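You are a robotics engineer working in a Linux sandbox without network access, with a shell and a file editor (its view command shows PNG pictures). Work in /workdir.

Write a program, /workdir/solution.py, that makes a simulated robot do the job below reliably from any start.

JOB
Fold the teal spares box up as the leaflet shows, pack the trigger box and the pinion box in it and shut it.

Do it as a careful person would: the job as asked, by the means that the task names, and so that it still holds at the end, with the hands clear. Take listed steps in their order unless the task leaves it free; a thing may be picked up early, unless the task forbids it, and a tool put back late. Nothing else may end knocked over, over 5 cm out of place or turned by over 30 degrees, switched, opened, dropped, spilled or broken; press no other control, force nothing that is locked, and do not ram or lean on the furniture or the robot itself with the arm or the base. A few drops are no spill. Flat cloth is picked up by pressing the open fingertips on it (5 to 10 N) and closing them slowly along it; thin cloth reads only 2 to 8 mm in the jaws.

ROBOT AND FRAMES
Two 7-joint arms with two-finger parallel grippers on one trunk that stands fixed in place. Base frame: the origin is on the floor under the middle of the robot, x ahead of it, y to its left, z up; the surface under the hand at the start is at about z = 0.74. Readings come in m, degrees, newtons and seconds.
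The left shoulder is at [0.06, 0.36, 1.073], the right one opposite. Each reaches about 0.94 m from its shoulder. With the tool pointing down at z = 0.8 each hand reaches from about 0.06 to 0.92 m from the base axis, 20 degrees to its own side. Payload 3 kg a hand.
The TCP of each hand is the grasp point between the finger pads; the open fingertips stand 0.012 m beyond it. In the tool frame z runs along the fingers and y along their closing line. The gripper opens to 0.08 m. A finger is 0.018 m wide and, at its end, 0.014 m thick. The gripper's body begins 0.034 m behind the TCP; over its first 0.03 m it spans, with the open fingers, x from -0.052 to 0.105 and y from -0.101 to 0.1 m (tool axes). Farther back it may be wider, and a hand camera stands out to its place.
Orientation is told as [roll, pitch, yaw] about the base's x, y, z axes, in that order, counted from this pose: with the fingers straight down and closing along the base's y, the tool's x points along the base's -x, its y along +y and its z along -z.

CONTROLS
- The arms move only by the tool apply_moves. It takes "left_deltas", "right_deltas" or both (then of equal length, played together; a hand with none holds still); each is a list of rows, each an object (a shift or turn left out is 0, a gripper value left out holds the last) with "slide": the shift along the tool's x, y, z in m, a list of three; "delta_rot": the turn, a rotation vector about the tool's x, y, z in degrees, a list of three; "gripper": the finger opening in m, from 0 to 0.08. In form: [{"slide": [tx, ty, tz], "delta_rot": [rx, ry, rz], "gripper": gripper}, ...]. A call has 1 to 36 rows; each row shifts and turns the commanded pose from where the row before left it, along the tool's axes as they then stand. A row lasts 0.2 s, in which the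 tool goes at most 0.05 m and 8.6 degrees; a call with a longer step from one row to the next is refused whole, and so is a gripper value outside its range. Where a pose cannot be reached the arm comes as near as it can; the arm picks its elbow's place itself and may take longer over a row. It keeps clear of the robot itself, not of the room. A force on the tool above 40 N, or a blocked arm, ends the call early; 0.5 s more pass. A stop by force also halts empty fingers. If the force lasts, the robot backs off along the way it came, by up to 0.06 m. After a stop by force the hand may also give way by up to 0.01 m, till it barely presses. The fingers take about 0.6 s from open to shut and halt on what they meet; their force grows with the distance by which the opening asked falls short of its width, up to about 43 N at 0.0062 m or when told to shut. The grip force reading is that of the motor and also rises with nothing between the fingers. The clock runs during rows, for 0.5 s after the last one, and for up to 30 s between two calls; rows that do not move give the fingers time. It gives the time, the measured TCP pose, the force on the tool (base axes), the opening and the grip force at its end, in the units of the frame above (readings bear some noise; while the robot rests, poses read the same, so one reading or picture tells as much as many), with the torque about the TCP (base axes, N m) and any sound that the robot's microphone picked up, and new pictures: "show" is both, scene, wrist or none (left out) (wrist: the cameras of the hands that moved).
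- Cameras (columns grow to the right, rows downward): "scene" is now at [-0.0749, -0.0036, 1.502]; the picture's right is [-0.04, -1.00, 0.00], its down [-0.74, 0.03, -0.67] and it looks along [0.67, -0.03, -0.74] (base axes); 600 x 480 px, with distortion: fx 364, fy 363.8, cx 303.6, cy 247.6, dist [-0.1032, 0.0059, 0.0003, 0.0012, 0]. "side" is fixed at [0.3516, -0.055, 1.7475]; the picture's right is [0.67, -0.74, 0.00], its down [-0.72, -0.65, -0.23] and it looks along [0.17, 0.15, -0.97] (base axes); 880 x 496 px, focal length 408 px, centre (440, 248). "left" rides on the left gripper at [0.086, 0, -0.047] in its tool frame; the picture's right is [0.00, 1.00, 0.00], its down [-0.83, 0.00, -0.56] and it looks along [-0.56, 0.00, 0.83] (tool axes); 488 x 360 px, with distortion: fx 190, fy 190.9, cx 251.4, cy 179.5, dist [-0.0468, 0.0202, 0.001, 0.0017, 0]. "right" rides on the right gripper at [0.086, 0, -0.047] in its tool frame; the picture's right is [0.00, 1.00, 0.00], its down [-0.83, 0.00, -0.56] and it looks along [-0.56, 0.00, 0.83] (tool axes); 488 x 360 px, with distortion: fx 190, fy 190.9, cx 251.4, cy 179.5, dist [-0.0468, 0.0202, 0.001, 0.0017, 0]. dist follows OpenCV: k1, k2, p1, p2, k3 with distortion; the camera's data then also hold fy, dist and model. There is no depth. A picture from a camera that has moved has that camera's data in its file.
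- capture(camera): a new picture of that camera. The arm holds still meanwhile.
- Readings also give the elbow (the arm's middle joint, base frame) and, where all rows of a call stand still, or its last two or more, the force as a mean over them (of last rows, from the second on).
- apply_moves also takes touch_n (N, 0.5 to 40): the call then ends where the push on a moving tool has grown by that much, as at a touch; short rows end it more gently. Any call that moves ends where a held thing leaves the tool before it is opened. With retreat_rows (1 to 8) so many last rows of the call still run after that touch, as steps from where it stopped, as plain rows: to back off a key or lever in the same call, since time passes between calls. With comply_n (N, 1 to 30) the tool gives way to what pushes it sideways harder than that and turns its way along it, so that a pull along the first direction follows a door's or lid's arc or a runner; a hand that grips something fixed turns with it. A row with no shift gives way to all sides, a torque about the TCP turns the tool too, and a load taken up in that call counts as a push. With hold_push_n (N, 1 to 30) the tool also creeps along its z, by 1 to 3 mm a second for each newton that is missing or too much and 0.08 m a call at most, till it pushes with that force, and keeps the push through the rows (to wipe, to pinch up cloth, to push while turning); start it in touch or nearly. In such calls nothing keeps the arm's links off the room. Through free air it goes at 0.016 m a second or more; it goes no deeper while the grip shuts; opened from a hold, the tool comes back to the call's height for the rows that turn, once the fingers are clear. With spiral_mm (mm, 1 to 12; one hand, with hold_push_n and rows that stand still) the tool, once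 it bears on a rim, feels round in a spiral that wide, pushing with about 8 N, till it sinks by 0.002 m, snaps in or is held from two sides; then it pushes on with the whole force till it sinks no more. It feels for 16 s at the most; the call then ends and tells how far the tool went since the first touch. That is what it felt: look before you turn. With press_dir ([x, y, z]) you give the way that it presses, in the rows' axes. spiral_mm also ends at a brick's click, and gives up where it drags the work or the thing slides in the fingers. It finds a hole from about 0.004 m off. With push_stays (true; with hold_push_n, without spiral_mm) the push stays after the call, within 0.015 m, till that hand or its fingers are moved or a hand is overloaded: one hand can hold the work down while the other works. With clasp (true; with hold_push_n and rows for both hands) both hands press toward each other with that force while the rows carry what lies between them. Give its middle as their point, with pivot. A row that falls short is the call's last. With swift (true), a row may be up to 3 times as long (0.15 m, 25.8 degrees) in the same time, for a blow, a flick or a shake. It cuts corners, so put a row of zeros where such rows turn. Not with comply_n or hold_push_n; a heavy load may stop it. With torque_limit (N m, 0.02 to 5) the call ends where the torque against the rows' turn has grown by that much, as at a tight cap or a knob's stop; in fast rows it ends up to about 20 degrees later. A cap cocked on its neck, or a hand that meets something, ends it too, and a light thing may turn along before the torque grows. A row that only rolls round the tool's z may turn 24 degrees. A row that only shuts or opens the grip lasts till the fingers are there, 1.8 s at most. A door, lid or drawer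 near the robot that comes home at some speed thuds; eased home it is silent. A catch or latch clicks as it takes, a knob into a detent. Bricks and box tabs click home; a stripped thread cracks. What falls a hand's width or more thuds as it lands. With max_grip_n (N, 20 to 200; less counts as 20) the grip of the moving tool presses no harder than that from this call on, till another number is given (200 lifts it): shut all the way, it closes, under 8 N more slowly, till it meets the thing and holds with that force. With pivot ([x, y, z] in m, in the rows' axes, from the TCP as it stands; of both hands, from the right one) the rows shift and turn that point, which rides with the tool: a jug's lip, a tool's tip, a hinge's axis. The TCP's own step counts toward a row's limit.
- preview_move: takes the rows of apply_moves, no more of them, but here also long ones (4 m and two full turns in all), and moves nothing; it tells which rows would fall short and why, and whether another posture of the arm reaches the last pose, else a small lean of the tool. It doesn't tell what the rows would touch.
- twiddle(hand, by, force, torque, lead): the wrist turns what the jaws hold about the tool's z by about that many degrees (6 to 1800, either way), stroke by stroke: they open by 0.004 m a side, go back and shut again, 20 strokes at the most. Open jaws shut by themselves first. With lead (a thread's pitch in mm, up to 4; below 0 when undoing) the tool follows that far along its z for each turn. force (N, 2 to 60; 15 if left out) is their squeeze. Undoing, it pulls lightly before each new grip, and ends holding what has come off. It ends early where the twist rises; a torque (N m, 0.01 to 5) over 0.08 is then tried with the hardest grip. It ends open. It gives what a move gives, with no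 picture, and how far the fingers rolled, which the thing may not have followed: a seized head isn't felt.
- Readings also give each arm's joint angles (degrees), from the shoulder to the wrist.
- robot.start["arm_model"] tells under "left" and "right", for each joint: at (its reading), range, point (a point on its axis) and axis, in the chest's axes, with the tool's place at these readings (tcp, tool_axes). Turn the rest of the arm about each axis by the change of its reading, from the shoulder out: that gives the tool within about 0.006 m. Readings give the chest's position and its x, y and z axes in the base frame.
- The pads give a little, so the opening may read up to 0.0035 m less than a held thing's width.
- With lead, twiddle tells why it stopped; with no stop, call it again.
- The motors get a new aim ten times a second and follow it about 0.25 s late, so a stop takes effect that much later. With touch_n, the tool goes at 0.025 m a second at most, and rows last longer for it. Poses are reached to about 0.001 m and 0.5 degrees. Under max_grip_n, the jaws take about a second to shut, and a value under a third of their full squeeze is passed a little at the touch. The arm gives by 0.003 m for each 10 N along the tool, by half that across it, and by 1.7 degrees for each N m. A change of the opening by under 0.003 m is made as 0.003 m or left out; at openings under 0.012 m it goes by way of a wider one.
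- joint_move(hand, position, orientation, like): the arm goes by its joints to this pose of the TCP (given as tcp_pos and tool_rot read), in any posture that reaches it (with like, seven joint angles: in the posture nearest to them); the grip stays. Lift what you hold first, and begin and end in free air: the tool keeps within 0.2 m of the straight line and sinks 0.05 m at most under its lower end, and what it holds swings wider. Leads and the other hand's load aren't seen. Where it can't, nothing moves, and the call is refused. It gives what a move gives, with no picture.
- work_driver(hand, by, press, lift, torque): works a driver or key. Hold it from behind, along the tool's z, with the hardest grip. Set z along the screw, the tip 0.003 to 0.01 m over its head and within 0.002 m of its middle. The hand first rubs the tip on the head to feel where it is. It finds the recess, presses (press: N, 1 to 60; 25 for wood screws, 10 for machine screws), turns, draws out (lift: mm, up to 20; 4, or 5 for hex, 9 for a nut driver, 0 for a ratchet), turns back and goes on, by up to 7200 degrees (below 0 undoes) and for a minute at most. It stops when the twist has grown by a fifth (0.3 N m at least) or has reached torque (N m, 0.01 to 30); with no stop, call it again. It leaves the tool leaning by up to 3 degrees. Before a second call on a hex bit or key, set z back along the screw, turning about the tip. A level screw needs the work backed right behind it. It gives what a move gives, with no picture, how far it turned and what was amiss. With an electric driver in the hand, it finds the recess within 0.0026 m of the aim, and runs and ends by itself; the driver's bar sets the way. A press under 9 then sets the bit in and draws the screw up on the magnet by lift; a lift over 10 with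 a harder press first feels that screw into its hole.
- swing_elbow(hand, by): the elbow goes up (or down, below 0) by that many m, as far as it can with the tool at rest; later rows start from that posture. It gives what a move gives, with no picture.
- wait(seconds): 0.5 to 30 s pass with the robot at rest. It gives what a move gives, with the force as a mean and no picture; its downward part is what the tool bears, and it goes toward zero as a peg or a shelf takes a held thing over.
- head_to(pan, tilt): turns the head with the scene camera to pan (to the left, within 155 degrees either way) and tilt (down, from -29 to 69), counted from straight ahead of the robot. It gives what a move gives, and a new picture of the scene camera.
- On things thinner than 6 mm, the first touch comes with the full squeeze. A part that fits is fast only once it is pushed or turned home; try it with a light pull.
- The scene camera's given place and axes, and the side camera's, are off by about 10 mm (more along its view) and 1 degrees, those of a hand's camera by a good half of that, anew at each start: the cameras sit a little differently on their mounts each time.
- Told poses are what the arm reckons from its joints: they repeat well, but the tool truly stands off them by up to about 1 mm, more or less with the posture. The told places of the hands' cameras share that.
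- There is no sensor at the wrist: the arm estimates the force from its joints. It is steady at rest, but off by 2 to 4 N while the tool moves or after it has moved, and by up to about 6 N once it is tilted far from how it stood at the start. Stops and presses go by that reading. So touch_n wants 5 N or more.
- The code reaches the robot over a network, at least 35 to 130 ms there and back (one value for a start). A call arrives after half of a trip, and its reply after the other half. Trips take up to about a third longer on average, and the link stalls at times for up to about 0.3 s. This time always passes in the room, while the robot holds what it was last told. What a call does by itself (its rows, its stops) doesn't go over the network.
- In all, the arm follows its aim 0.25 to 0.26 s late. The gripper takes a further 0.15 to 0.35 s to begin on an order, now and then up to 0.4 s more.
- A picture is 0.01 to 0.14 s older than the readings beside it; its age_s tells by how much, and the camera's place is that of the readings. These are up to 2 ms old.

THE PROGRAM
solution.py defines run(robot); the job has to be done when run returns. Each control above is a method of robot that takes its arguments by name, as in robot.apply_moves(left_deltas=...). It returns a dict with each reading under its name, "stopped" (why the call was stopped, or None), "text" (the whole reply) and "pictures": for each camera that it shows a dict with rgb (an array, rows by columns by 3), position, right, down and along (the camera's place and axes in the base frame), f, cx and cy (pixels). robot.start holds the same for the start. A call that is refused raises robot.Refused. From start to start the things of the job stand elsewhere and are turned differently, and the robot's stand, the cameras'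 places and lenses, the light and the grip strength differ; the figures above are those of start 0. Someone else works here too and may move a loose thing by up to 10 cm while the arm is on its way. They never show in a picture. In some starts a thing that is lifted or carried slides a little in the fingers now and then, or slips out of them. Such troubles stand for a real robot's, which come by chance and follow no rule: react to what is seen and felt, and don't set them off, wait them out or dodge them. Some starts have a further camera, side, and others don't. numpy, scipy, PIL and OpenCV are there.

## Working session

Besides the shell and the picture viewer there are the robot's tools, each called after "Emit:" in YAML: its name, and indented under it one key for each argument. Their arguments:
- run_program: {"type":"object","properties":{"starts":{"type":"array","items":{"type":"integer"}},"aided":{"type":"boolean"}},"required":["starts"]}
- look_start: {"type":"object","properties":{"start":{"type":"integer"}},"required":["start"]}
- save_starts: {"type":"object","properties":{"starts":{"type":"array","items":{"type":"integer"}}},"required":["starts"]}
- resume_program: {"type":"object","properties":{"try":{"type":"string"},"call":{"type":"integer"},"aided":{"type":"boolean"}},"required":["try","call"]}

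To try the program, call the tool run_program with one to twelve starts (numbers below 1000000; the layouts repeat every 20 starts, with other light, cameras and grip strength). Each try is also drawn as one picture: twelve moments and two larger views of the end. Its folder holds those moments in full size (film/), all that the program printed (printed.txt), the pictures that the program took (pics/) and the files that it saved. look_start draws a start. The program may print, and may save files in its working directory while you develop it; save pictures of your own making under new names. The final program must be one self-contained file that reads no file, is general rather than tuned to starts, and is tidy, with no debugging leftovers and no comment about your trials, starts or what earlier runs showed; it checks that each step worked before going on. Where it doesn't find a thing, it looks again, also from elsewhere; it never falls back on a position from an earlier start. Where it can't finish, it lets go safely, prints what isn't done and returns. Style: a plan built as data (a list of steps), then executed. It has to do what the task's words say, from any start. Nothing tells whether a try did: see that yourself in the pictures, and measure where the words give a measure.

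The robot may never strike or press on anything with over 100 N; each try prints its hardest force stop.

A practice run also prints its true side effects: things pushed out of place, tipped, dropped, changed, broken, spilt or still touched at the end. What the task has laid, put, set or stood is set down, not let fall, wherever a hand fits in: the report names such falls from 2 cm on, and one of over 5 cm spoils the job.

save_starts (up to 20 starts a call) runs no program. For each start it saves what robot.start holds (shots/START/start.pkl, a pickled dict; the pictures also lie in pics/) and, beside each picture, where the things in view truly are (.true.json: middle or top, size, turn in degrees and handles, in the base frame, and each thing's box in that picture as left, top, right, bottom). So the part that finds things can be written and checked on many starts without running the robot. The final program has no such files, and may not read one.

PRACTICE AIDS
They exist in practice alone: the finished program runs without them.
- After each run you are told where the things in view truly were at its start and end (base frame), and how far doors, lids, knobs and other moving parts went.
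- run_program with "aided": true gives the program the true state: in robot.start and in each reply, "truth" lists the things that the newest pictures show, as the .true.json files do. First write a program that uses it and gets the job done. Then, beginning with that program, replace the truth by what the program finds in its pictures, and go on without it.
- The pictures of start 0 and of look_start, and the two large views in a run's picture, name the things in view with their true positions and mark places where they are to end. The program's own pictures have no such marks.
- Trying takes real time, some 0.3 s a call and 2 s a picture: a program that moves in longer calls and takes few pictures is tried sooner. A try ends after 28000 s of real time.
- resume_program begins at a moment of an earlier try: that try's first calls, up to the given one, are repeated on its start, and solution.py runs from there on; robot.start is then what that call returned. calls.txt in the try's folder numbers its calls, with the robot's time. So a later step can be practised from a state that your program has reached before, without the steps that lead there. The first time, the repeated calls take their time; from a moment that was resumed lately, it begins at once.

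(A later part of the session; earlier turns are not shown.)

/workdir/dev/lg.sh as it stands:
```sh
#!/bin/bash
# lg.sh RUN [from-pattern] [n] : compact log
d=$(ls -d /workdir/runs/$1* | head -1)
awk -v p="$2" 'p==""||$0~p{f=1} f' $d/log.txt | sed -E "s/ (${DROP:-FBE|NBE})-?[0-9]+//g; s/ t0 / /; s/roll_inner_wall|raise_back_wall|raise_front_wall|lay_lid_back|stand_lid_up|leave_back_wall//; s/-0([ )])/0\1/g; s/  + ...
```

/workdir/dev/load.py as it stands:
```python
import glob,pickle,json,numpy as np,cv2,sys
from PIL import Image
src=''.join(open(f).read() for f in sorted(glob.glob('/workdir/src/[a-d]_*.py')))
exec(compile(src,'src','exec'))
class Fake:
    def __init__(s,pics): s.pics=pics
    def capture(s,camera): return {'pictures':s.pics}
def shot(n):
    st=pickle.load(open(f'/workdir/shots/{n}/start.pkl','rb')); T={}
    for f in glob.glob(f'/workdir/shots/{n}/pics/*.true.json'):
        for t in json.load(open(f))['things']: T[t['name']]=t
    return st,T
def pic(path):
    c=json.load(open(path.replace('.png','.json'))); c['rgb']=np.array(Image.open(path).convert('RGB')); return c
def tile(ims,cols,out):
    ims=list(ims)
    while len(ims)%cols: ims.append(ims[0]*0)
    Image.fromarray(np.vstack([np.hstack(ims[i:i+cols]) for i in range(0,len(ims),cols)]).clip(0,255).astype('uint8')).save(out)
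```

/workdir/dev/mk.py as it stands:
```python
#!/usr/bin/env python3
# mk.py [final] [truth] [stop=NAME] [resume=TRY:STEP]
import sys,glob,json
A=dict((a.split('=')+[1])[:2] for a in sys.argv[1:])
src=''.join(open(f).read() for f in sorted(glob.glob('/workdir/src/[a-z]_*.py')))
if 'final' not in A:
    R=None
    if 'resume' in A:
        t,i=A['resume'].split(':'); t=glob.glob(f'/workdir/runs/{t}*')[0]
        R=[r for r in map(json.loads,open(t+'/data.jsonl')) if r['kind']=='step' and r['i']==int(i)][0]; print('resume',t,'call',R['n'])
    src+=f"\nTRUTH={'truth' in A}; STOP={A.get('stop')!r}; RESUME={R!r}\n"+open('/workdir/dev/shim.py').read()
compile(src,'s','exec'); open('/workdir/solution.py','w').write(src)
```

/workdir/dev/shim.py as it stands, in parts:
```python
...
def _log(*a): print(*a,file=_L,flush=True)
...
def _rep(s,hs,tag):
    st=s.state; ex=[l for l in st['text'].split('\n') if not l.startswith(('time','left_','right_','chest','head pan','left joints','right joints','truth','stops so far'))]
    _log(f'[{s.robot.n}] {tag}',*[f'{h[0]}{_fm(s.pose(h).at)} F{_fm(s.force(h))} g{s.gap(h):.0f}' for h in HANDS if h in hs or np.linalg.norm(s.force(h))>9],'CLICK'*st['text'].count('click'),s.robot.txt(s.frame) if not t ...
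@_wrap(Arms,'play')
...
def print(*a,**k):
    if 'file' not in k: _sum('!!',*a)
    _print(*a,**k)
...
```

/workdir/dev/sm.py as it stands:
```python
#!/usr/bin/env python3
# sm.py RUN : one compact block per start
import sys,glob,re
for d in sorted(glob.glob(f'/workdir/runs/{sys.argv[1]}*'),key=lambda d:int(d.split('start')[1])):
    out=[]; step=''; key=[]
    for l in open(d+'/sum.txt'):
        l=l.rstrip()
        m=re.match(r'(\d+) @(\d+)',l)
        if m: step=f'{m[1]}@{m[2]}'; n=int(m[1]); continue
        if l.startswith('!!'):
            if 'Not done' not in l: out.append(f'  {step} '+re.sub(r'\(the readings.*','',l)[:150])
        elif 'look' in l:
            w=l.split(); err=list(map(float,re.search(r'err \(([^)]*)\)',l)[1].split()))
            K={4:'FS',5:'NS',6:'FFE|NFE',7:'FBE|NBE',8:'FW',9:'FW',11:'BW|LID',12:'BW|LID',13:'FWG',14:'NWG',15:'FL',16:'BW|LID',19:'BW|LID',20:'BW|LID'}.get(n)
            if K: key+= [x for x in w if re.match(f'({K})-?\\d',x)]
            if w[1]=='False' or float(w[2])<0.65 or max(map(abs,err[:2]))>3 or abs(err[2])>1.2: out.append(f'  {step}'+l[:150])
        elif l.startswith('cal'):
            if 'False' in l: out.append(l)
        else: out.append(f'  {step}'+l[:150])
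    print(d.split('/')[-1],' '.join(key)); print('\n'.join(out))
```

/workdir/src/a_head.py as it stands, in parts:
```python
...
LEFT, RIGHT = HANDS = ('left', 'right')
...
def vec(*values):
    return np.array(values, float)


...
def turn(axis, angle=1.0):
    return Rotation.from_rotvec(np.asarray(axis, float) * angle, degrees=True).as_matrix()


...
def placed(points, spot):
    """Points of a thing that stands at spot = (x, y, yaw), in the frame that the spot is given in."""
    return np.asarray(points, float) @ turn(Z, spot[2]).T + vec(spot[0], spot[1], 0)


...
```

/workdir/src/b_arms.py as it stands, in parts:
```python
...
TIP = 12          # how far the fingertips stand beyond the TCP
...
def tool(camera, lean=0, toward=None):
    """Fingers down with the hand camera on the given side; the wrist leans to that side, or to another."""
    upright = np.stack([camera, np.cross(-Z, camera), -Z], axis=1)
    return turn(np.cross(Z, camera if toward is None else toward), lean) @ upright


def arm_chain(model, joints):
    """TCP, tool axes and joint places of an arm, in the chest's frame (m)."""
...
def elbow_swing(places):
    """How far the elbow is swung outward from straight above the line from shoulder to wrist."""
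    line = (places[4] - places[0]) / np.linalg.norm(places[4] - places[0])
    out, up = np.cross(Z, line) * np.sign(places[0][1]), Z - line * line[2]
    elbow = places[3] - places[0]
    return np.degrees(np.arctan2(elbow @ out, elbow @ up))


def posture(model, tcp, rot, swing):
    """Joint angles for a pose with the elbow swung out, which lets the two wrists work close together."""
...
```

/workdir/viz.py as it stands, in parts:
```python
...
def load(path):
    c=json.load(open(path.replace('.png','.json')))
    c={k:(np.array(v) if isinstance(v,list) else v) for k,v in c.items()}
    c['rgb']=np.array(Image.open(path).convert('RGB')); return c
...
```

```bash
cd /workdir; python3 dev/sm.py 069 | cut -c1-210; D="FBE|NBE|FFE|NFE|FS|NS"; for s in 0 2; do DROP=$D W=150 dev/lg.sh 069_start$s "^## 11" 24 | cut -c1-150; done
```

```text
069_start0 FS88/86 NS89/89 FFE81/83 NFE83/84 FBE81/79 NBE84/85 FW57/49 FW88/90 BW15/17 LID48/45 BW44/43 LID44/44 BW3/2 LID5/6 FWG91/90 NWG0/0 NWG0/0 NWG0/0
  11@213 !! raise the back wall: stopped in row 8 (right hand): the force on the tool passed its limit at 40 N 
  11@213  look True 0.76 err (1.4 3.1 0.4) FFE84/90 NFE83/90 FBE90/84 NBE96/86 FW85/90 WT90/77 IW90/102 BW44/43 LID44/44
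  14@303 !! fold the near wing: an arm fell short of its pose
  14@303 !! fold the near wing: an arm fell short of its pose
  14@303 !! fold the near wing: an arm fell short of its pose
  14@303 !! Could not fold the near wing: an arm fell short of its pose
069_start1 FS87/86 NS88/89 FFE80/81 NFE84/85 FBE79/81 NBE82/85 FW61/49 FW88/89 BW44/44 LID49/48 BW3/2 LID6/6 FWG92/90 NWG0/0 NWG1/0 NWG0/0
  9@181 !! roll the inner wall over: stopped in row 1 (left hand): the force on the tool passed its limit at 40 N 
  14@302 !! fold the near wing: an arm fell short of its pose
  14@302 !! fold the near wing: an arm fell short of its pose
  14@302 !! The left hand could not rise freely: stopped in row 1 (left hand): the force on the tool passed its limit at 40 N 
  14@302 !! The right hand could not rise freely: an arm fell short of its pose
  14@302 !! fold the near wing: an arm fell short of its pose
  14@302 !! Could not fold the near wing: an arm fell short of its pose
069_start2 FS87/87 NS87/88 FFE82/82 NFE83/84 FBE80/81 NBE85/86 FW54/48 FW88/89 BW36/12 LID36/46 BW39/12 LID29/46
  3@29 !! make room: the trigger box is not in the jaws
  3@29  item pinion box scene None (424 -129 -20)
  11@264 !! raise the back wall: stopped in row 6 (right hand): the force on the tool passed its limit at 40 N 
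  11@264  look False 0.32 err (1.4 36.5 0.5) FW94/89 WT90/86 BW36/12 LID36/46
  11@264  look False 0.34 err (1.1 25.4 0.3) WT90/86 BW39/12 LID29/46
  11@264 !! Could not raise the back wall: the box does not look as it should
069_start4 FS9/11 FS87/87 NS87/88 FFE81/83 NFE82/83 FBE84/84 NBE81/84 FW49/49 FW88/89 BW47/44 LID43/46 BW3/3 LID6/7 FWG91/90 NWG89/90 FL62/64 BW47/45 LID21/22 BW88/87 LID89/91 BW89/87 LID88/93
  3@29  item trigger box scene ('(3.4 -2.3 -0.9)', (75, 45, 28)) (652 -145 145)
  3@29  item trigger box scene ('(4.2 -2.5 0.3)', (75, 45, 28)) (655 -174 -171)
  3@29  item pinion box scene ('(3.3 -2.2 -3.2)', (50, 40, 32)) (550 -191 9)
  17@401  item trigger box scene ('(4.3 -2.7 0.1)', (75, 45, 28)) (655 -174 -171)
  18@420  item pinion box right ('(-2.4 5.9 -3.4)', (50, 40, 32)) (471 46 99)
  20@464 !! The spares box is folded, packed and shut.
069_start6 FS88/86 NS88/89 FFE80/82 NFE83/85 FBE83/82 NBE82/84 FW49/49 FW89/90 BW46/44 LID45/48 BW3/2 LID5/6 FWG92/90 NWG89/91 FL60/63 BW44/45 LID24/22 BW90/87 LID87/91 BW90/87 LID87/93
  17@348  item trigger box right ('(1.2 5.0 -0.5)', (75, 45, 28)) (490 99 101)
  18@367  item pinion box right ('(-1.7 4.8 -3.9)', (50, 40, 32)) (435 36 101)
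  20@411 !! The spares box is folded, packed and shut.
069_start7 FS88/87 NS87/88 FFE81/83 NFE83/85 FBE81/80 NBE83/85 FW57/49 FW89/89 BW44/42 LID45/46 BW3/3 LID6/7 FWG92/90 NWG89/90 FL2/0 FL62/64 BW45/45 LID22/22 BW89/87 LID88/91 BW89/87 LID89/93
  3@29  item trigger box scene None (722 -102 -140)
  15@322 !! fold the flap: stopped in row 9 (left hand): the force on the tool passed its limit at 40 N 
  17@382  item trigger box scene None (722 -102 -140)
  17@382  item trigger box right ('(-1.4 5.3 -1.1)', (75, 45, 28)) (526 109 -74)
  18@403  item pinion box scene None (523 -199 -165)
  18@403  item pinion box right ('(-4.0 5.7 -3.1)', (50, 40, 32)) (476 43 -74)
  20@449 !! The spares box is folded, packed and shut.
## 11 @213 raise the back wall
[214] :1023 l(1 351 150) F(0 -2 0) g80 b(-1 -1 0) FW89 WT89 IW90 
[215] hold_base:1006 r(1 -36 90) F(1 0 1) g80 b(-1 -1 0) FW89 WT89 IW90 
[216] hold_base:1007 r(1 -35 13) F(-1 1 0) g80 b(-1 -1 0) FW89 WT89 IW90 
[217] hold_base:1007 r(0 -35 3) F(0 1 -1) g80 b(-1 -1 0) FW89 WT89 IW90 TOUCH
[218] hold_base:1007 r(1 -35 3) F(-9 -8 27) g80 b(-1 -2 0) FW89 WT89 IW90 
[219] prise:818 l(0 329 6) F(-1 -1 1) g80 r(1 -35 3) F(-7 -7 27) g80 b(-1 -1 0) FW89 WT89 IW90 
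[220] prise:819 l(0 330 0) F(0 -2 0) g80 r(1 -35 3) F(-6 -7 26) g80 b(-1 -1 0) FW89 WT89 IW90 TOUCH
[221] prise:820 l(0 324 1) F(0 0 1) g80 r(1 -35 3) F(-7 -8 29) g80 b(-1 -1 0) FW89 WT89 IW90 TOUCH
[222] prise:824 l(0 275 129) F(0 8 5) g80 r(1 -34 3) F(-6 -7 27) g80 b(0 0 0) FW89 WT89 IW90 LID41 FL7 
[223] prise:825 l(0 330 126) F(0 -1 -1) g80 r(1 -34 3) F(-6 -8 28) g80 b(0 0 0) FW89 WT89 IW90 LID9 FL1 
[224] :1028 l(0 314 8) F(1 -1 0) g80 r(2 -34 3) F(-7 -7 28) g80 b(0 0 0) FW89 WT89 IW90 LID9 FL1 
[225] :1029 l(0 145 137) F(0 1 0) g80 r(2 -33 3) F(-5 -4 28) g80 b(0 0 0) FW89 WT89 IW90 LID74 FL1 
[226] :1032 l(0 143 6) F(-1 0 1) g80 r(2 -33 3) F(-5 -4 27) g80 b(0 0 0) FW89 WT89 IW90 BW9 LID90 FL1 
[227] :1034 l(0 133 9) F(-2 11 0) g80 r(2 -33 3) F(-5 -5 27) g80 b(0 0 0) FW89 WT89 IW90 BW15 LID92 FL1 
[228] :1036 l(0 121 26) F(0 -1 0) g80 b(1 -23 1) FW90 WT77 IW102 BW28 LID62 FL1 STOP stopped in row 8 (right hand): the force on the tool passed its l
## !! raise the back wall: stopped in row 8 (right hand): the force on the tool passed its limit at 40 N 
[229] let_go:1164 l(0 121 26) F(0 -1 0) g80 b(1 -23 1) FW90 WT77 IW102 BW28 LID62 FL1 
[230] let_go:1165 l(0 122 169) F(0 -1 -2) g80 b(1 -24 1) FW90 WT77 IW102 BW25 LID60 FL1 
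[231] let_go:1164 r(3 -36 3) F(0 0 0) g80 b(1 -24 1) FW90 WT77 IW102 BW24 LID60 FL1 
[232] let_go:1165 r(3 -37 170) F(1 0 0) g80 b(1 -26 0) FW90 WT77 IW102 BW24 LID60 FL1 
[233] stand_aside:718 l(451 430 279) F(1 1 0) g80 r(420 -429 278) F(0 0 -1) g80 b(564 68 9) FW90 WT77 IW102 BW17 LID45 FL1 
[234] T inspect:757 r(1 -130 170) F(0 -1 -1) g80 b(1 -27 0) FW90 WT77 IW102 BW17 LID45 FL1 
[235] T inspect:758 l(0 330 270) F(-1 -1 1) g80 b(1 -27 0) FW90 WT77 IW102 BW17 LID45 FL1 
## 11 @264 raise the back wall
[265] :1023 l(0 351 150) F(-1 3 0) g80 b(0 1 0) FW89 WT90 IW89 
[266] hold_base:1006 r(-1 -34 90) F(1 1 0) g80 b(0 1 0) FW89 WT90 IW89 
[267] hold_base:1007 r(0 -35 13) F(2 1 1) g80 b(0 1 0) FW89 WT90 IW89 
[268] hold_base:1007 r(0 -35 3) F(3 2 0) g80 b(0 1 0) FW89 WT90 IW89 TOUCH
[269] hold_base:1007 r(0 -35 2) F(-5 -6 28) g80 b(0 1 0) FW89 WT90 IW89 
[270] prise:818 l(-1 330 6) F(-1 2 1) g80 r(0 -35 2) F(-5 -6 29) g80 b(0 1 0) FW89 WT90 IW89 
[271] prise:819 l(-1 330 0) F(0 2 1) g80 r(0 -35 2) F(-4 -5 28) g80 b(0 1 0) FW89 WT90 IW89 TOUCH
[272] prise:820 l(0 326 1) F(0 2 1) g80 r(0 -35 2) F(-4 -6 29) g80 b(0 1 0) FW89 WT90 IW89 TOUCH
[273] prise:824 l(0 275 129) F(-6 13 8) g80 r(1 -36 2) F(-3 -5 27) g80 b(0 0 0) FW89 WT90 IW89 LID41 FL7 
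[274] prise:825 l(0 330 127) F(-1 1 0) g80 r(1 -36 2) F(-3 -6 28) g80 b(0 0 0) FW89 WT90 IW89 LID9 FL1 
[275] :1028 l(0 314 7) F(-2 3 1) g80 r(1 -36 2) F(-4 -5 29) g80 b(0 0 0) FW89 WT90 IW89 LID9 FL1 
[276] :1029 l(1 145 136) F(-3 0 1) g80 r(1 -35 2) F(-2 -4 27) g80 b(0 0 -1) FW89 WT90 IW89 LID76 FL1 
[277] :1032 l(2 143 6) F(-2 1 1) g80 r(1 -34 2) F(-1 -2 27) g80 b(1 0 0) FW89 WT90 IW89 BW8 LID91 FL1 
[278] :1034 l(2 133 8) F(-2 13 1) g80 r(1 -34 2) F(-1 -2 27) g80 b(1 0 0) FW89 WT90 IW89 BW14 LID92 FL1 
[279] :1036 l(2 126 20) F(-2 0 0) g80 b(0 -47 0) FW89 WT86 IW93 BW15 LID58 FL1 STOP stopped in row 6 (right hand): the force on the tool passed its li
## !! raise the back wall: stopped in row 6 (right hand): the force on the tool passed its limit at 40 N 
[280] let_go:1164 l(2 127 20) F(-2 0 0) g80 b(0 -47 0) FW89 WT86 IW93 BW15 LID57 FL1 
[281] let_go:1165 l(2 127 170) F(-2 0 -1) g80 b(0 -50 0) FW89 WT86 IW93 BW17 LID58 FL1 
[282] let_go:1164 r(2 -36 3) F(2 1 1) g80 b(0 -50 0) FW89 WT86 IW93 BW17 LID58 FL1 
[283] let_go:1165 r(2 -36 169) F(2 1 0) g80 b(0 -51 0) FW89 WT86 IW93 BW17 LID58 FL1 
[284] stand_aside:718 l(450 430 280) F(-2 0 1) g80 r(420 -430 280) F(2 1 1) g80 b(515 29 8) FW89 WT86 IW93 BW12 LID46 FL1 
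[285] T inspect:757 r(0 -130 170) F(3 0 1) g80 b(0 -49 0) FW89 WT86 IW93 BW12 LID46 FL1 
[286] T inspect:758 l(-1 330 270) F(-2 3 0) g80 b(0 -49 0) FW89 WT86 IW93 BW12 LID46 FL1 
```

```bash
cd /workdir; D="FBE|NBE|FFE|NFE|FS|NS"; DROP=$D W=170 dev/lg.sh 069_start1 "^## 9" 40 | grep -B7 -A3 -m1 STOP;  D="$D|FW|WT|IW"; DROP=$D W=170 dev/lg.sh 069_start7 "^## 15" 14;  DROP=$D W=330 dev/lg.sh 069_start0 "^## 14" 12;  DROP=$D W=200 dev/lg.sh 069_start1 "^## 14" 40 | grep -B3 -A3 -m1 STOP; DROP=$D W=170 dev/lg.sh 069_start4 "^## 4" 18
```

```text
[203] steadily:958 l(1 106 3) F(-3 1 24) g80 r(-1 -80 12) F(-8 5 20) g9 b(0 -2 -1) FW90 WT73 IW107 
[204] :985 l(1 106 3) F(-3 1 24) g80 r(-1 -80 12) F(-8 4 22) g9 b(0 -2 -1) FW90 WT74 IW106 
[205] :989 l(1 106 3) F(-3 1 24) g80 r(-1 -80 11) F(-16 2 25) g9 b(0 -3 0) FW90 WT76 IW104 
[206] :989 l(1 106 3) F(-3 1 24) g80 r(-1 -80 10) F(-13 2 23) g9 b(0 -3 0) FW90 WT79 IW102 
[207] :989 l(1 106 3) F(-3 1 23) g80 r(-2 -80 9) F(-14 4 24) g9 CLICKCLICK b(0 -3 0) FW90 WT80 IW100 heard: click, click
[208] :992 l(1 106 3) F(-4 1 25) g80 r(2 -66 13) F(0 -3 -1) g80 b(1 -3 0) FW89 WT80 IW99 
[209] :993 l(1 106 3) F(-4 1 25) g80 r(3 -66 150) F(0 -2 -3) g80 b(1 -3 0) FW89 WT80 IW99 
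[210] :994 l(1 107 4) F(-1 1 0) g80 b(1 -3 0) FW89 WT80 IW99 STOP stopped in row 1 (left hand): the force on the tool passed its limit at 40 N 
## !! roll the inner wall over: stopped in row 1 (left hand): the force on the tool passed its limit at 40 N 
[211] let_go:1164 l(1 106 4) F(-1 1 0) g80 b(1 -3 0) FW89 WT80 IW99 
[212] let_go:1165 l(2 106 169) F(-2 1 -4) g80 b(1 -3 0) FW89 WT80 IW99 
## 15 @322 fold the flap
[323] T fold_flap:887 l(0 380 200) F(0 -1 -1) g80 b(0 -1 0) BW4 LID6 FWG90 NWG90 
[324] T fold_flap:888 r(0 0 199) F(-2 -2 -2) g80 b(0 -1 0) BW4 LID6 FWG90 NWG90 
[325] fold_flap:889 r(0 171 100) F(-1 -1 0) g80 b(0 -1 0) BW4 LID6 FWG90 NWG90 
[326] fold_flap:890 r(0 172 15) F(-1 0 0) g80 b(0 -1 0) BW4 LID6 FWG90 NWG90 
[327] fold_flap:890 r(0 172 5) F(-1 -1 2) g80 b(0 -1 0) t4 BW4 LID1 FWG90 NWG90 TOUCH
[328] fold_flap:890 r(0 172 4) F(-8 -6 28) g79 b(0 -1 0) t4 BW4 LID1 FWG90 NWG90 
[329] prise:818 l(0 331 6) F(-1 -1 -1) g80 r(1 172 4) F(-8 -6 28) g79 b(0 -1 0) t4 BW4 LID1 FWG90 NWG90 
[330] prise:819 l(1 331 0) F(-1 1 0) g80 b(0 -1 0) t4 BW4 LID1 FWG90 NWG90 STOP stopped in row 9 (left hand): the force on the tool passed its limit at 40 N 
## !! fold the flap: stopped in row 9 (left hand): the force on the tool passed its limit at 40 N 
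[331] let_go:1164 l(1 331 0) F(-2 1 0) g80 b(0 -1 0) t4 BW4 LID1 FWG90 NWG90 
[332] let_go:1165 l(1 331 169) F(1 0 0) g80 b(0 -1 0) t4 BW4 FWG90 NWG90 
[333] let_go:1164 r(1 172 4) F(-2 -1 3) g79 b(0 -1 0) t4 BW4 FWG90 NWG90 
[334] let_go:1165 r(1 171 169) F(-1 -1 0) g80 b(0 -1 0) BW4 LID7 FWG90 NWG90 
## 14 @303 fold the near wing
[304] T fold_near:876 l(61 296 200) F(0 -1 -1) g80 b(-1 -1 0) BW3 LID6 FWG90 
[305] T fold_near:877 r(-150 55 151) F(0 1 0) g80 b(-1 -1 0) BW3 LID6 FWG90 
[306] fold_near:878 l(40 230 60) F(0 -1 0) g60 b(-1 -1 0) BW3 LID6 FWG90 
[307] fold_near:879 l(40 230 16) F(0 -1 0) g60 b(-1 -2 0) t2 BW3 LID5 FWG90 
[308] fold_near:879 l(41 230 3) F(1 -1 1) g60 b(-1 -1 0) t3 BW3 FWG90 TOUCH
[309] fold_near:879 l(41 230 3) F(1 3 27) g60 b(-1 -2 0) t3 BW3 FWG90 
[310] fold_near:880 l(41 230 3) F(1 3 27) g60 r(-171 152 110) F(0 0 -1) g20 b(-1 -2 0) t3 BW3 FWG90 
[311] prise:818 l(41 230 3) F(1 2 27) g60 r(-141 189 65) F(0 0 -2) g20 b(-1 -2 0) t3 BW3 FWG90 right hand out of reach, approached as far as the arm can: row 2 (row 2: the arm would meet the other arm; short by 0.006 m and 0.0 degrees)
## !! fold the near wing: an arm fell short of its pose
[312] let_go:1164 l(40 229 3) F(1 2 27) g70 b(0 1 0) t3 BW3 FWG90 
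[313] let_go:1165 l(40 231 158) F(1 -2 -1) g70 b(-1 1 0) BW3 LID6 FWG90 
[328] fold_near:880 l(40 230 3) F(-4 4 29) g60 r(-171 152 109) F(-1 -1 -1) g20 b(0 -2 0) t3 BW3 FWG90 
[329] prise:818 l(40 230 3) F(-4 4 29) g60 r(-147 181 73) F(-1 -3 -2) g20 b(0 -2 0) t3 BW3 FWG90 right hand out of reach, approached as far as the arm can: row 2 (row 2: the arm would meet the other a
## !! fold the near wing: an arm fell short of its pose
[330] let_go:1164 l(40 229 4) F(0 0 0) g69 b(0 -1 0) t3 BW3 FWG90 STOP stopped in row 1 (left hand): the force on the tool passed its limit at 40 N 
## !! The left hand could not rise freely: stopped in row 1 (left hand): the force on the tool passed its limit at 40 N 
[331] let_go:1164 r(-147 182 73) F(-1 -3 -2) g30 b(1 -2 0) t3 BW3 FWG90 
[332] let_go:1165 r(-146 181 87) F(-2 -1 -3) g30 b(1 -2 0) t3 BW3 FWG90 right hand out of reach, approached as far as the arm can: row 1 (row 1: the arm would meet the other arm; short by 0.018 m and 
## 4 @82 fold the far side
[83] T fold_far:864 l(60 200 200) F(0 -3 0) g80 b(0 0 0) 
[84] T fold_far:865 r(-60 -150 199) F(-2 -1 -2) g80 b(0 0 0) 
[85] fold_far:866 l(155 1 150) F(1 0 1) g80 r(-61 0 150) F(0 0 -1) g80 b(0 0 0) 
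[86] fold_far:867 r(-36 0 61) F(0 0 1) g80 b(0 0 0) 
[87] fold_far:868 r(-35 0 17) F(-1 -2 0) g80 b(0 0 0) 
[88] fold_far:868 r(-35 0 6) F(-1 -1 0) g80 b(0 0 0) TOUCH
[89] fold_far:868 r(-35 0 5) F(1 -7 26) g80 b(0 0 0) 
[90] prise:818 l(152 0 6) F(1 0 2) g80 r(-35 0 5) F(1 -8 28) g80 b(0 0 0) 
[91] prise:819 l(151 0 -1) F(1 1 2) g80 r(-35 0 5) F(0 -8 29) g80 b(0 0 0) TOUCH
[92] prise:820 l(145 0 0) F(2 1 1) g80 r(-35 0 5) F(0 -7 29) g80 b(0 0 0) TOUCH
[93] prise:824 l(131 1 24) F(-1 -1 0) g80 r(-37 2 5) F(-2 -5 28) g80 b(-2 2 0) 
[94] prise:825 l(150 0 25) F(-1 -1 -1) g80 r(-37 2 5) F(-2 -5 28) g80 b(-2 2 0) 
[95] crease:855 l(66 1 12) F(0 -1 3) g80 r(-37 2 5) F(-2 -5 28) g80 b(-2 2 0) 
[97] crease:857 l(156 0 84) F(1 0 0) g80 r(-37 2 5) F(-1 -5 28) g80 b(-2 2 0) 
[98] fold_far:870 r(-36 -1 97) F(-2 -1 0) g80 b(-2 2 0) 
[99] fold_far:870 r(-36 0 110) F(-2 0 0) g80 b(-2 2 0) 
[100] fold_far:871 l(60 199 200) F(1 0 3) g80 r(-100 -99 171) F(-1 0 -1) g80 b(-2 2 0) 
```

```bash
cd /workdir; DROP="FBE" W=170 dev/lg.sh 069_start4 "^## 4" 18 | sed -n '11,15p' | sed -E 's/r\([^)]*\) F\([^)]*\) g80 //'; DROP="FBE" W=170 dev/lg.sh 069_start6 "^## 4" 18 | sed -n '10,15p' | sed -E 's/r\([^)]*\) F\([^)]*\) g80 //'; cat > dev/t3.py <<'E'
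exec(open('dev/load.py').read())
np.set_printoptions(precision=0,suppress=True,linewidth=200)
st,T=shot(0)
def links(hand,fr,at,rot,swing):
    at=placed(vec(*at),fr)+Z*740; rot=turn(Z,fr[2])@rot; tcp=(at-rot[:,2]*TIP)/1000-st['chest position']
    q=posture(st['arm_model'][hand],tcp,rot,swing); a,ax,pl=arm_chain(st['arm_model'][hand],q)
    P=np.array(pl+[a])*1000; return P,q,np.linalg.norm(a-tcp)*1000
def segd(a,b,c,d):
    t=np.linspace(0,1,30)[:,None]; return np.linalg.norm((a+t*(b-a))[:,None]-(c+t*(d-c)),axis=2).min()
def clear(L,R):
    S=[(3,4),(4,6),(6,7)]
    D=np.array([[segd(L[i],L[j],R[k],R[l]) for k,l in S] for i,j in S]); return D
if __name__=='__main__':
  for fr in ((500,82,9),(562,76,9),(570,87,9),(600,100,12)):
    fr=vec(*fr); print(fr)
    for lab,l in (('now',((40,230,3),tool(X,-2),70)),('lean12',((40,235,3),tool(X,12,Y),70)),('sw85',((40,230,3),tool(X,-2),85)),('lean18',((40,235,3),tool(X,18,Y),70))):
        L,q,e=links(LEFT,fr,*l); o=[]
        for r in (((-138,192,1),tool(-X),50),((-70,192,15),tool(-X,28),50)):
            R,qr,er=links(RIGHT,fr,*r); o.append(clear(L,R)[:2].ravel())
        print('  ',lab,q,*o)
  print(L,R)
E
python3 dev/t3.py
```

```text
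[92] prise:820 l(145 0 0) F(2 1 1) g80 b(0 0 0) TOUCH
[93] prise:824 l(131 1 24) F(-1 -1 0) g80 b(-2 2 0) FS9 
[94] prise:825 l(150 0 25) F(-1 -1 -1) g80 b(-2 2 0) FS9 
[95] crease:855 l(66 1 12) F(0 -1 3) g80 b(-2 2 0) FS11 
[97] crease:857 l(156 0 84) F(1 0 0) g80 b(-2 2 0) FS11 
[61] prise:819 l(150 0 0) F(1 0 1) g80 b(0 1 0) TOUCH
[62] prise:820 l(145 1 1) F(3 1 1) g80 b(0 1 0) TOUCH
[63] prise:824 l(136 1 25) F(12 0 1) g80 b(-3 2 0) FS32 
[64] prise:825 l(151 -1 23) F(0 1 -1) g80 b(-3 2 0) FS10 
[65] crease:855 l(70 -1 20) F(5 2 18) g80 b(-3 2 0) FS141 FFE-11 
[67] crease:857 l(156 -1 84) F(0 1 -2) g80 b(-3 2 0) FS86 FFE-13 
[500.  82.   9.]
   now [ -77.   75.   70.  138.  -97.   64. -111.] [251. 213. 213. 234. 177. 177.] [253. 203. 203. 239. 162. 146.]
   lean12 [ -82.   76.   67.  138.  -91.   53. -120.] [285. 229. 229. 259. 190. 190.] [286. 220. 220. 263. 175. 158.]
   sw85 [ -82.   89.   73.  139. -104.   77. -113.] [248. 211. 211. 233. 177. 177.] [250. 201. 201. 238. 162. 146.]
   lean18 [ -84.   76.   65.  138.  -88.   48. -125.] [298. 233. 233. 267. 194. 194.] [299. 225. 225. 272. 180. 161.]
[562.  76.   9.]
   now [ -69.   76.   70.  127.  -93.   65. -114.] [252. 209. 209. 240. 176. 176.] [255. 199. 199. 244. 162. 146.]
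   lean12 [ -74.   77.   67.  127.  -86.   54. -123.] [286. 225. 225. 265. 189. 189.] [289. 216. 216. 268. 175. 158.]
   sw85 [ -73.   90.   75.  127. -101.   77. -116.] [250. 207. 207. 239. 176. 176.] [254. 197. 197. 243. 161. 146.]
   lean18 [ -76.   78.   66.  128.  -83.   49. -127.] [299. 230. 230. 274. 194. 194.] [301. 221. 221. 277. 180. 161.]
[570.  87.   9.]
   now [ -69.   77.   70.  126.  -93.   65. -116.] [251. 206. 206. 240. 176. 176.] [255. 196. 196. 244. 161. 146.]
   lean12 [ -74.   78.   68.  126.  -85.   55. -125.] [284. 222. 222. 266. 189. 189.] [288. 214. 214. 269. 175. 158.]
   sw85 [ -74.   90.   75.  126. -101.   77. -117.] [249. 205. 205. 239. 175. 175.] [253. 195. 195. 244. 161. 146.]
   lean18 [ -76.   78.   66.  126.  -82.   49. -129.] [297. 227. 227. 275. 193. 193.] [300. 219. 219. 278. 180. 161.]
[600. 100.  12.]
   now [ -69.   77.   70.  122.  -92.   65. -116.] [255. 207. 207. 246. 176. 176.] [261. 197. 197. 250. 161. 146.]
   lean12 [ -74.   78.   68.  123.  -84.   55. -124.] [288. 223. 223. 271. 189. 189.] [294. 214. 214. 274. 175. 158.]
   sw85 [ -73.   90.   76.  123. -100.   77. -117.] [254. 205. 205. 245. 175. 175.] [260. 195. 195. 249. 161. 146.]
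   lean18 [ -76.   79.   66.  123.  -81.   49. -129.] [301. 228. 228. 280. 193. 193.] [305. 220. 220. 283. 180. 161.]
[[  60.  360.    0.]
 [  60.  360.    0.]
 [ 138.  660.   62.]
 [ 212.  647.   30.]
 [ 509.  457. -143.]
 [ 509.  457. -143.]
 [ 583.  372. -224.]
 [ 589.  342. -319.]] [[  60. -360.    0.]
 [  60. -360.    0.]
 [ 338. -243.   93.]
 [ 327. -178.   45.]
 [ 415.  167. -122.]
 [ 415.  167. -122.]
 [ 440.  262. -219.]
 [ 486.  272. -308.]]
```

```bash
cd /workdir; python3 - <<'E'
def sub(f,a,b):
    s=open(f).read(); assert s.count(a)==1,(f,a,s.count(a)); open(f,'w').write(s.replace(a,b))
sub('dev/shim.py',"    _log(f'[{s.robot.n}] {tag}',","    print(_json.dumps(dict(kind='q',n=s.robot.n,tag=tag,q=[st[h+'_joint angles'] for h in HANDS])),file=_D,flush=True)\n    _log(f'[{s.robot.n}] {tag}',")
E
python3 dev/mk.py resume=069_start0:14 stop="fold the flap"
```

```text
resume /workdir/runs/069_start0 call 303
```

Emit:
resume_program:
  try: "069_start0"
  call: 303
  aided: true

```text
start 0: the program ran to its end; ended at 633 s after 58 calls; force stops 2, the hardest at 40 N; side effects: none; picture: runs/070_start0/film.png
truly, at the start (base frame, m): teal spares box middle [0.639, 0.081, 0.741], turned 34.0 degrees; trigger box middle [0.681, -0.219, 0.754], turned 104.0 degrees; teal spares box inside top [0.638, 0.083, 0.743], turned 34.0 degrees; pinion box middle [0.541, -0.186, 0.756], turned -83.0 degrees; teal spares box lid middle [0.526, 0.251, 0.741], turned to 0.0 degrees (shut 90.0, open 0.0); teal spares box back wall middle [0.581, 0.168, 0.741], turned to -0.0 degrees (shut 90.0, open 0.0); teal spares box right lid wing middle [0.611, 0.311, 0.741], turned to 0.0 degrees (shut 90.0, open 0.0); teal spares box right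 back ear middle [0.676, 0.231, 0.741], turned to 0.0 degrees (shut 90.0, open 0.0); teal spares box lid flap middle [0.474, 0.329, 0.741], turned to 0.0 degrees (shut 90.0, open 0.0); teal spares box left lid wing middle [0.438, 0.195, 0.741], turned to 0.0 degrees (shut 90.0, open 0.0); teal spares box left back ear middle [0.486, 0.105, 0.741], turned to 0.0 degrees (shut 90.0, open 0.0); teal spares box right side middle [0.734, 0.145, 0.741], turned to 0.0 degrees (shut 90.0, open 0.0); teal spares box left front ear middle [0.603, -0.071, 0.741], turned to -0.0 degrees (shut 90.0, open 0.0); teal spares box left side middle [0.544, 0.018, 0.741], turned to 0.0 degrees (shut 90.0, open 0.0); teal spares box inner wall middle [0.725, -0.048, 0.741], turned to 0.0 degrees (shut 90.0, open 0.0); teal spares box wall top middle [0.711, -0.027, 0.741], turned to -0.0 degrees (shut 90.0, open 0.0)
truly, at the end (base frame, m): teal spares box middle [0.564, 0.072, 0.741], turned 9.0 degrees; trigger box middle [0.681, -0.219, 0.754], turned 104.0 degrees; teal spares box inside top [0.564, 0.074, 0.743], turned 9.0 degrees; pinion box middle [0.541, -0.186, 0.756], turned -83.0 degrees; teal spares box lid flap middle [0.516, 0.363, 0.776], turned to 0.5 degrees (shut 90.0, open 0.0); teal spares box left lid wing middle [0.428, 0.257, 0.759], turned to 0.3 degrees (shut 90.0, open 0.0); teal spares box lid middle [0.531, 0.271, 0.758], turned to 6.6 degrees (shut 90.0, open 0.0); teal spares box right lid wing middle [0.617, 0.285, 0.776], turned to 90.2 degrees (shut 90.0, open 0.0); red gasket middle [0.656, -0.541, 0.751], turned -81.0 degrees; teal spares box left back ear middle [0.485, 0.141, 0.764], turned to 83.9 degrees (shut 90.0, open 0.0); teal spares box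 back wall middle [0.547, 0.175, 0.743], turned to 3.8 degrees (shut 90.0, open 0.0); teal spares box right back ear middle [0.616, 0.163, 0.764], turned to 81.9 degrees (shut 90.0, open 0.0)
truly, parts that move: teal spares box lid turns from 90 (shut) to 0 (open) degrees: 0 at the start, -0.2 to 136 on the way, 6.6 at the end; teal spares box back wall turns from 90 (shut) to 0 (open) degrees: -0 at the start, -0.1 to 56.5 on the way, 3.8 at the end; teal spares box right lid wing turns from 90 (shut) to 0 (open) degrees: 0 at the start, -0.2 to 152.1 on the way, 90.2 at the end; teal spares box right back ear turns from 90 (shut) to 0 (open) degrees: 0 at the start, -27.9 to 140.9 on the way, 81.9 at the end; teal spares box lid flap turns from 90 (shut) to 0 (open) degrees: 0 at the start, -1.4 to 8.9 on the way, 0.5 at the end; teal spares box left lid wing turns from 90 (shut) to 0 (open) degrees: 0 at the start, -0.2 to 0.3 on the way, 0.3 at the end; teal spares box left back ear turns from 90 (shut) to 0 (open) degrees: 0 at the start, -41.3 to 143.7 on the way, 83.9 at the end; teal spares box right side turns from 90 (shut) to 0 (open) degrees: 0 at the start, 0 to 146.6 on the way, 89.1 at the end
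fold the near wing: an arm fell short of its pose
fold the near wing: an arm fell short of its pose
fold the near wing: an arm fell short of its pose
The left hand could not rise freely: stopped in row 2 (left hand): the force on the tool passed its limit at 40 N (the readings are from after the stop); the commanded pose is now the measured one
The right hand could not rise freely: an arm fell short of its pose
Could not fold the near wing: an arm fell short of its pose
Not done: fold the near wing, fold the flap, stand the lid up, pack the trigger box, pack the pinion box, shut the lid, press the lid level
```

```bash
cd /workdir; cat > dev/t4.py <<'E'
exec(open('dev/t3.py').read().split("if __name__")[0])
import sys
d=glob.glob(f'runs/{sys.argv[1]}*')[0]; n=int(d.split('start')[1]); st,T=shot(n%20); lo,hi=map(int,sys.argv[2:4])
for r in map(json.loads,open(d+'/data.jsonl')):
    if r['kind']=='q' and lo<=r['n']<=hi:
        P=[]; sw=[]
        for h,q in zip(HANDS,r['q']):
            a,ax,pl=arm_chain(st['arm_model'][h],q); P.append(np.array(pl+[a])*1000); sw.append(elbow_swing(pl))
        D=clear(*P)
        if D.min()<float(sys.argv[4]): print(r['n'],r['tag'],np.array(r['q'][0]),np.array(r['q'][1]),np.array(sw),D.ravel())
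E
python3 dev/t4.py 070 303 313 999; grep -E "^\[31[01]\]" runs/070_start0/log.txt | cut -c1-100;  grep -m1 -o "out of reach.*" runs/070_start0/log.txt
```

```text
304 T fold_near:876 [ -85.   65.   94.  129.  -71.   75. -128.] [-12.  56.  68.  96. -56.  69. -28.] [67. 50.] [447. 391. 391. 394. 303. 303. 394. 302. 302.]
305 T fold_near:877 [ -85.   65.   94.  129.  -71.   75. -128.] [-13.  50.  73. 117. -58.  61.  80.] [67. 48.] [431. 376. 376. 399. 320. 320. 399. 318. 318.]
306 fold_near:878 [ -70.   69.   75.  129.  -84.   65. -115.] [-13.  50.  73. 117. -58.  61.  80.] [65. 48.] [386. 291. 291. 379. 269. 254. 384. 270. 254.]
307 fold_near:879 [ -68.   72.   70.  127.  -90.   63. -114.] [-13.  50.  73. 117. -58.  61.  80.] [66. 48.] [401. 295. 294. 398. 283. 258. 409. 289. 258.]
308 fold_near:879 [ -67.   73.   68.  127.  -91.   62. -114.] [-13.  50.  73. 117. -58.  61.  80.] [66. 48.] [406. 297. 295. 404. 288. 260. 416. 295. 260.]
309 fold_near:879 [ -67.   73.   68.  127.  -90.   61. -114.] [-13.  50.  73. 117. -58.  61.  80.] [66. 48.] [407. 298. 295. 405. 289. 261. 417. 296. 261.]
310 fold_near:880 [ -67.   73.   68.  127.  -90.   61. -114.] [  6.  58.  65. 103. -60.  62.  86.] [66. 50.] [321. 231. 231. 320. 226. 220. 345. 246. 221.]
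311 prise:818 [ -67.   73.   68.  127.  -90.   61. -114.] [ 15.  64.  59.  91. -62.  62.  83.] [66. 51.] [267. 191. 191. 266. 180. 180. 287. 195. 184.]
312 let_go:1164 [ -67.   73.   68.  126.  -90.   61. -114.] [ 15.  64.  59.  91. -62.  62.  83.] [66. 51.] [267. 191. 191. 266. 180. 180. 288. 196. 185.]
313 let_go:1165 [ -76.   64.   88.  131.  -73.   71. -119.] [ 15.  64.  59.  91. -62.  62.  83.] [65. 51.] [268. 257. 265. 231. 202. 204. 231. 186. 186.]
[310] fold_near:880 l(40 230 3) F(-1 3 28) g60 r(-170 152 110) F(0 1 -1) g20  b(0 -5 0) t4 FS89 NS89
[311] prise:818 l(40 230 3) F(-1 3 27) g60 r(-143 187 67) F(-1 -0 -1) g20  b(0 -5 0) t4 FS89 NS89 FF
out of reach, approached as far as the arm can: row 2 (row 2: the arm would meet the other arm; short by 0.01 m and 0.0 degrees)
```

```bash
cd /workdir; ls runs/070_start0/film; grep -nE "^31[01] " runs/070_start0/calls.txt
```

```text
00_0s.png
01_26s.png
02_62s.png
03_86s.png
04_115s.png
05_166s.png
06_214s.png
07_303s.png
08_376s.png
09_473s.png
10_597s.png
11_633s.png
310:310 545.8 s apply_moves
311:311 546.7 s apply_moves
```

```bash
cd /workdir; cat > dev/t5.py <<'E'
exec(open('dev/t3.py').read().split("if __name__")[0])
for fr in ((500,82,9),(520,82,9),(564,72,9),(600,100,12),(600,50,5)):
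    fr=vec(*fr); print(fr)
    for lab,l,y in (('now',((40,230,3),tool(X,-2),66),192),('stag',((40,241,3),tool(X,-2),66),187),('stag52',((52,241,3),tool(X,-2),66),187)):
        L,q,e=links(LEFT,fr,*l); o=[]
        for r in (((-138,y,60),tool(-X),50),((-138,y,20),tool(-X),50),((-120,y,22),tool(-X),50),((-70,y,15),tool(-X,28),50),((-143,y,77),tool(-X,10),50)):
            R,qr,er=links(RIGHT,fr,*r); D=clear(L,R); o.append(np.array([D[0,1],D[1,1],D[1:,1:].min()]))
        print('  ',lab,*o)
    L,q,e=links(LEFT,fr,(35,25,3),tool(X,-2),58); o=[]
    for r in (((-151,-15,60),tool(-X),50),((-151,-15,20),tool(-X),50),((-130,-15,25),tool(-X),50),((-70,-15,15),tool(-X,28),50),((-156,-15,85),tool(-X,10),50)):
        R,qr,er=links(RIGHT,fr,*r); D=clear(L,R); o.append(np.array([D[0,1],D[1,1],D[1:,1:].min()]))
    print('   side',*o)
E
python3 dev/t5.py
```

```text
[500.  82.   9.]
   now [191. 176. 175.] [205. 176. 176.] [192. 159. 159.] [204. 162. 121.] [206. 199. 186.]
   stag [200. 182. 181.] [213. 181. 181.] [201. 165. 165.] [212. 167. 127.] [214. 205. 190.]
   stag52 [207. 192. 192.] [220. 192. 192.] [207. 175. 175.] [218. 178. 138.] [222. 214. 201.]
   side [220. 192. 186.] [232. 187. 186.] [215. 167. 166.] [220. 159. 117.] [236. 219. 194.]
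[520.  82.   9.]
   now [189. 175. 175.] [203. 175. 175.] [190. 158. 158.] [202. 162. 121.] [204. 197. 186.]
   stag [198. 181. 181.] [211. 181. 181.] [199. 164. 164.] [210. 167. 127.] [212. 204. 190.]
   stag52 [205. 191. 191.] [218. 191. 191.] [205. 175. 175.] [216. 178. 138.] [220. 213. 201.]
   side [217. 192. 186.] [229. 187. 186.] [212. 167. 166.] [218. 159. 117.] [233. 218. 194.]
[564.  72.   9.]
   now [186. 173. 173.] [200. 174. 174.] [187. 157. 157.] [199. 162. 121.] [201. 195. 186.]
   stag [195. 180. 180.] [208. 180. 180.] [197. 164. 164.] [208. 167. 127.] [209. 202. 190.]
   stag52 [202. 190. 189.] [215. 191. 191.] [202. 174. 174.] [213. 178. 138.] [217. 211. 201.]
   side [211. 189. 186.] [223. 187. 186.] [207. 167. 166.] [212. 159. 117.] [226. 215. 194.]
[600. 100.  12.]
   now [183. 172. 172.] [198. 174. 174.] [185. 157. 157.] [197. 161. 121.] [198. 193. 186.]
   stag [192. 179. 179.] [206. 179. 179.] [194. 163. 163.] [206. 167. 127.] [207. 200. 190.]
   stag52 [199. 188. 188.] [212. 190. 190.] [200. 173. 173.] [211. 177. 138.] [214. 209. 201.]
   side [207. 188. 186.] [220. 186. 186.] [203. 166. 166.] [209. 159. 117.] [222. 213. 194.]
[600.  50.   5.]
   now [177. 168. 168.] [191. 171. 171.] [179. 155. 155.] [191. 160. 121.] [191. 188. 184.]
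   stag [186. 175. 175.] [200. 177. 177.] [189. 161. 161.] [200. 166. 127.] [200. 196. 190.]
   stag52 [193. 184. 184.] [206. 187. 187.] [194. 171. 171.] [205. 176. 138.] [207. 204. 200.]
   side [200. 185. 184.] [213. 185. 185.] [197. 165. 165.] [203. 158. 117.] [215. 208. 194.]
```

```bash
cd /workdir; for d in runs/068_* runs/069_*; do echo -n "$(basename $d) "; awk '/^## 11/{f=1} /^## 12/{f=0} f' $d/log.txt | grep -E "raise_back_wall" | sed -E 's/.*raise_back_wall:[0-9]+ //; s/ g80//g; s/ t[0-9]+ .*(BW[0-9]+ LID[0-9]+).*/ \1/; s/-0([ )])/0\1/g; s/r\([^)]*\) F\([^)]*\) //' | grep -E "^l\(-?[0-9] 1[0-4][0-9] [0-3]?[0-9]\)" | cut -c1-48 | tr '\n' '|'; echo; done
```

```text
068_start1 
068_start15 l(1 144 5) F(1 1 1)  b(1 0 0) BW9 LID90|l(1 133 9) F(1 12 0)  b(1 0 0) BW16 LID91|l(1 112 31) F(1 4 0)  b(1 0 0) BW58 LID52|
068_start17 l(1 142 5) F(-1 2 0)  b(0 0 0) BW7 LID92|l(2 132 8) F(0 7 1)  b(0 0 0) BW14 LID92|l(2 113 34) F(-3 10 7)  b(0 -1 0) BW56 LID53|
068_start3 l(0 143 5) F(-1 3 4)  b(0 0 0) BW8 LID91|l(0 133 8) F(-4 14 2)  b(0 0 0) BW14 LID92|l(0 114 34) F(2 12 12)  b(0 -1 0) BW57 LID52|
068_start5 l(0 145 6) F(-1 2 1)  b(1 -1 0) BW8 LID90|l(1 133 8) F(-2 16 2)  b(1 -1 0) BW14 LID92|l(1 113 34) F(-2 10 9)  b(1 -2 0) BW56 LID52|
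068_start9 l(1 143 6) F(2 1 2)  b(1 -1 0) BW6 LID93|l(1 134 10) F(1 16 2)  b(2 -1 0) BW12 LID93|l(1 113 34) F(0 9 8)  b(2 -2 0) BW56 LID55|
069_start0 l(0 143 6) F(-1 0 1)  b(0 0 0) BW9 LID90|l(0 133 9) F(-2 11 0)  b(0 0 0) BW15 LID92|l(0 121 26) F(0 -1 0)  b(1 -23 1) BW28 LID62|l(1 142 7) F(0 0 0)  b(0 -1 0) BW22 LID75|l(2 129 9) F(1 1 -1)  b(0 -1 0) BW26 LID82|l(1 112 31) F(0 2 -2)  b(0 -1 0) BW57 LID52|
069_start1 l(0 142 6) F(-3 2 -1)  b(1 0 0) BW8 LID92|l(1 133 9) F(-3 10 0)  b(1 0 0) BW14 LID92|l(2 114 34) F(-3 10 7)  b(2 -1 0) BW55 LID52|
069_start2 l(2 143 6) F(-2 1 1)  b(1 0 0) BW8 LID91|l(2 133 8) F(-2 13 1)  b(1 0 0) BW14 LID92|l(2 126 20) F(-2 0 0)  b(0 -47 0) BW15 LID58|
069_start4 l(0 143 6) F(2 1 1)  b(0 0 0) BW8 LID91|l(1 133 8) F(1 10 1)  b(0 0 0) BW15 LID91|l(1 114 33) F(2 9 6)  b(0 -1 0) BW57 LID52|
069_start6 l(2 143 6) F(0 1 1)  b(0 -1 0) BW7 LID91|l(1 133 9) F(-2 12 -1)  b(0 -1 0) BW15 LID91|l(1 114 33) F(2 10 5)  b(0 -1 0) BW56 LID52|
069_start7 l(1 143 6) F(-2 3 -1)  b(1 -1 0) BW9 LID90|l(1 132 9) F(-2 14 -3)  b(1 -1 0) BW15 LID91|l(1 113 34) F(0 9 1)  b(2 -2 0) BW56 LID52|
```

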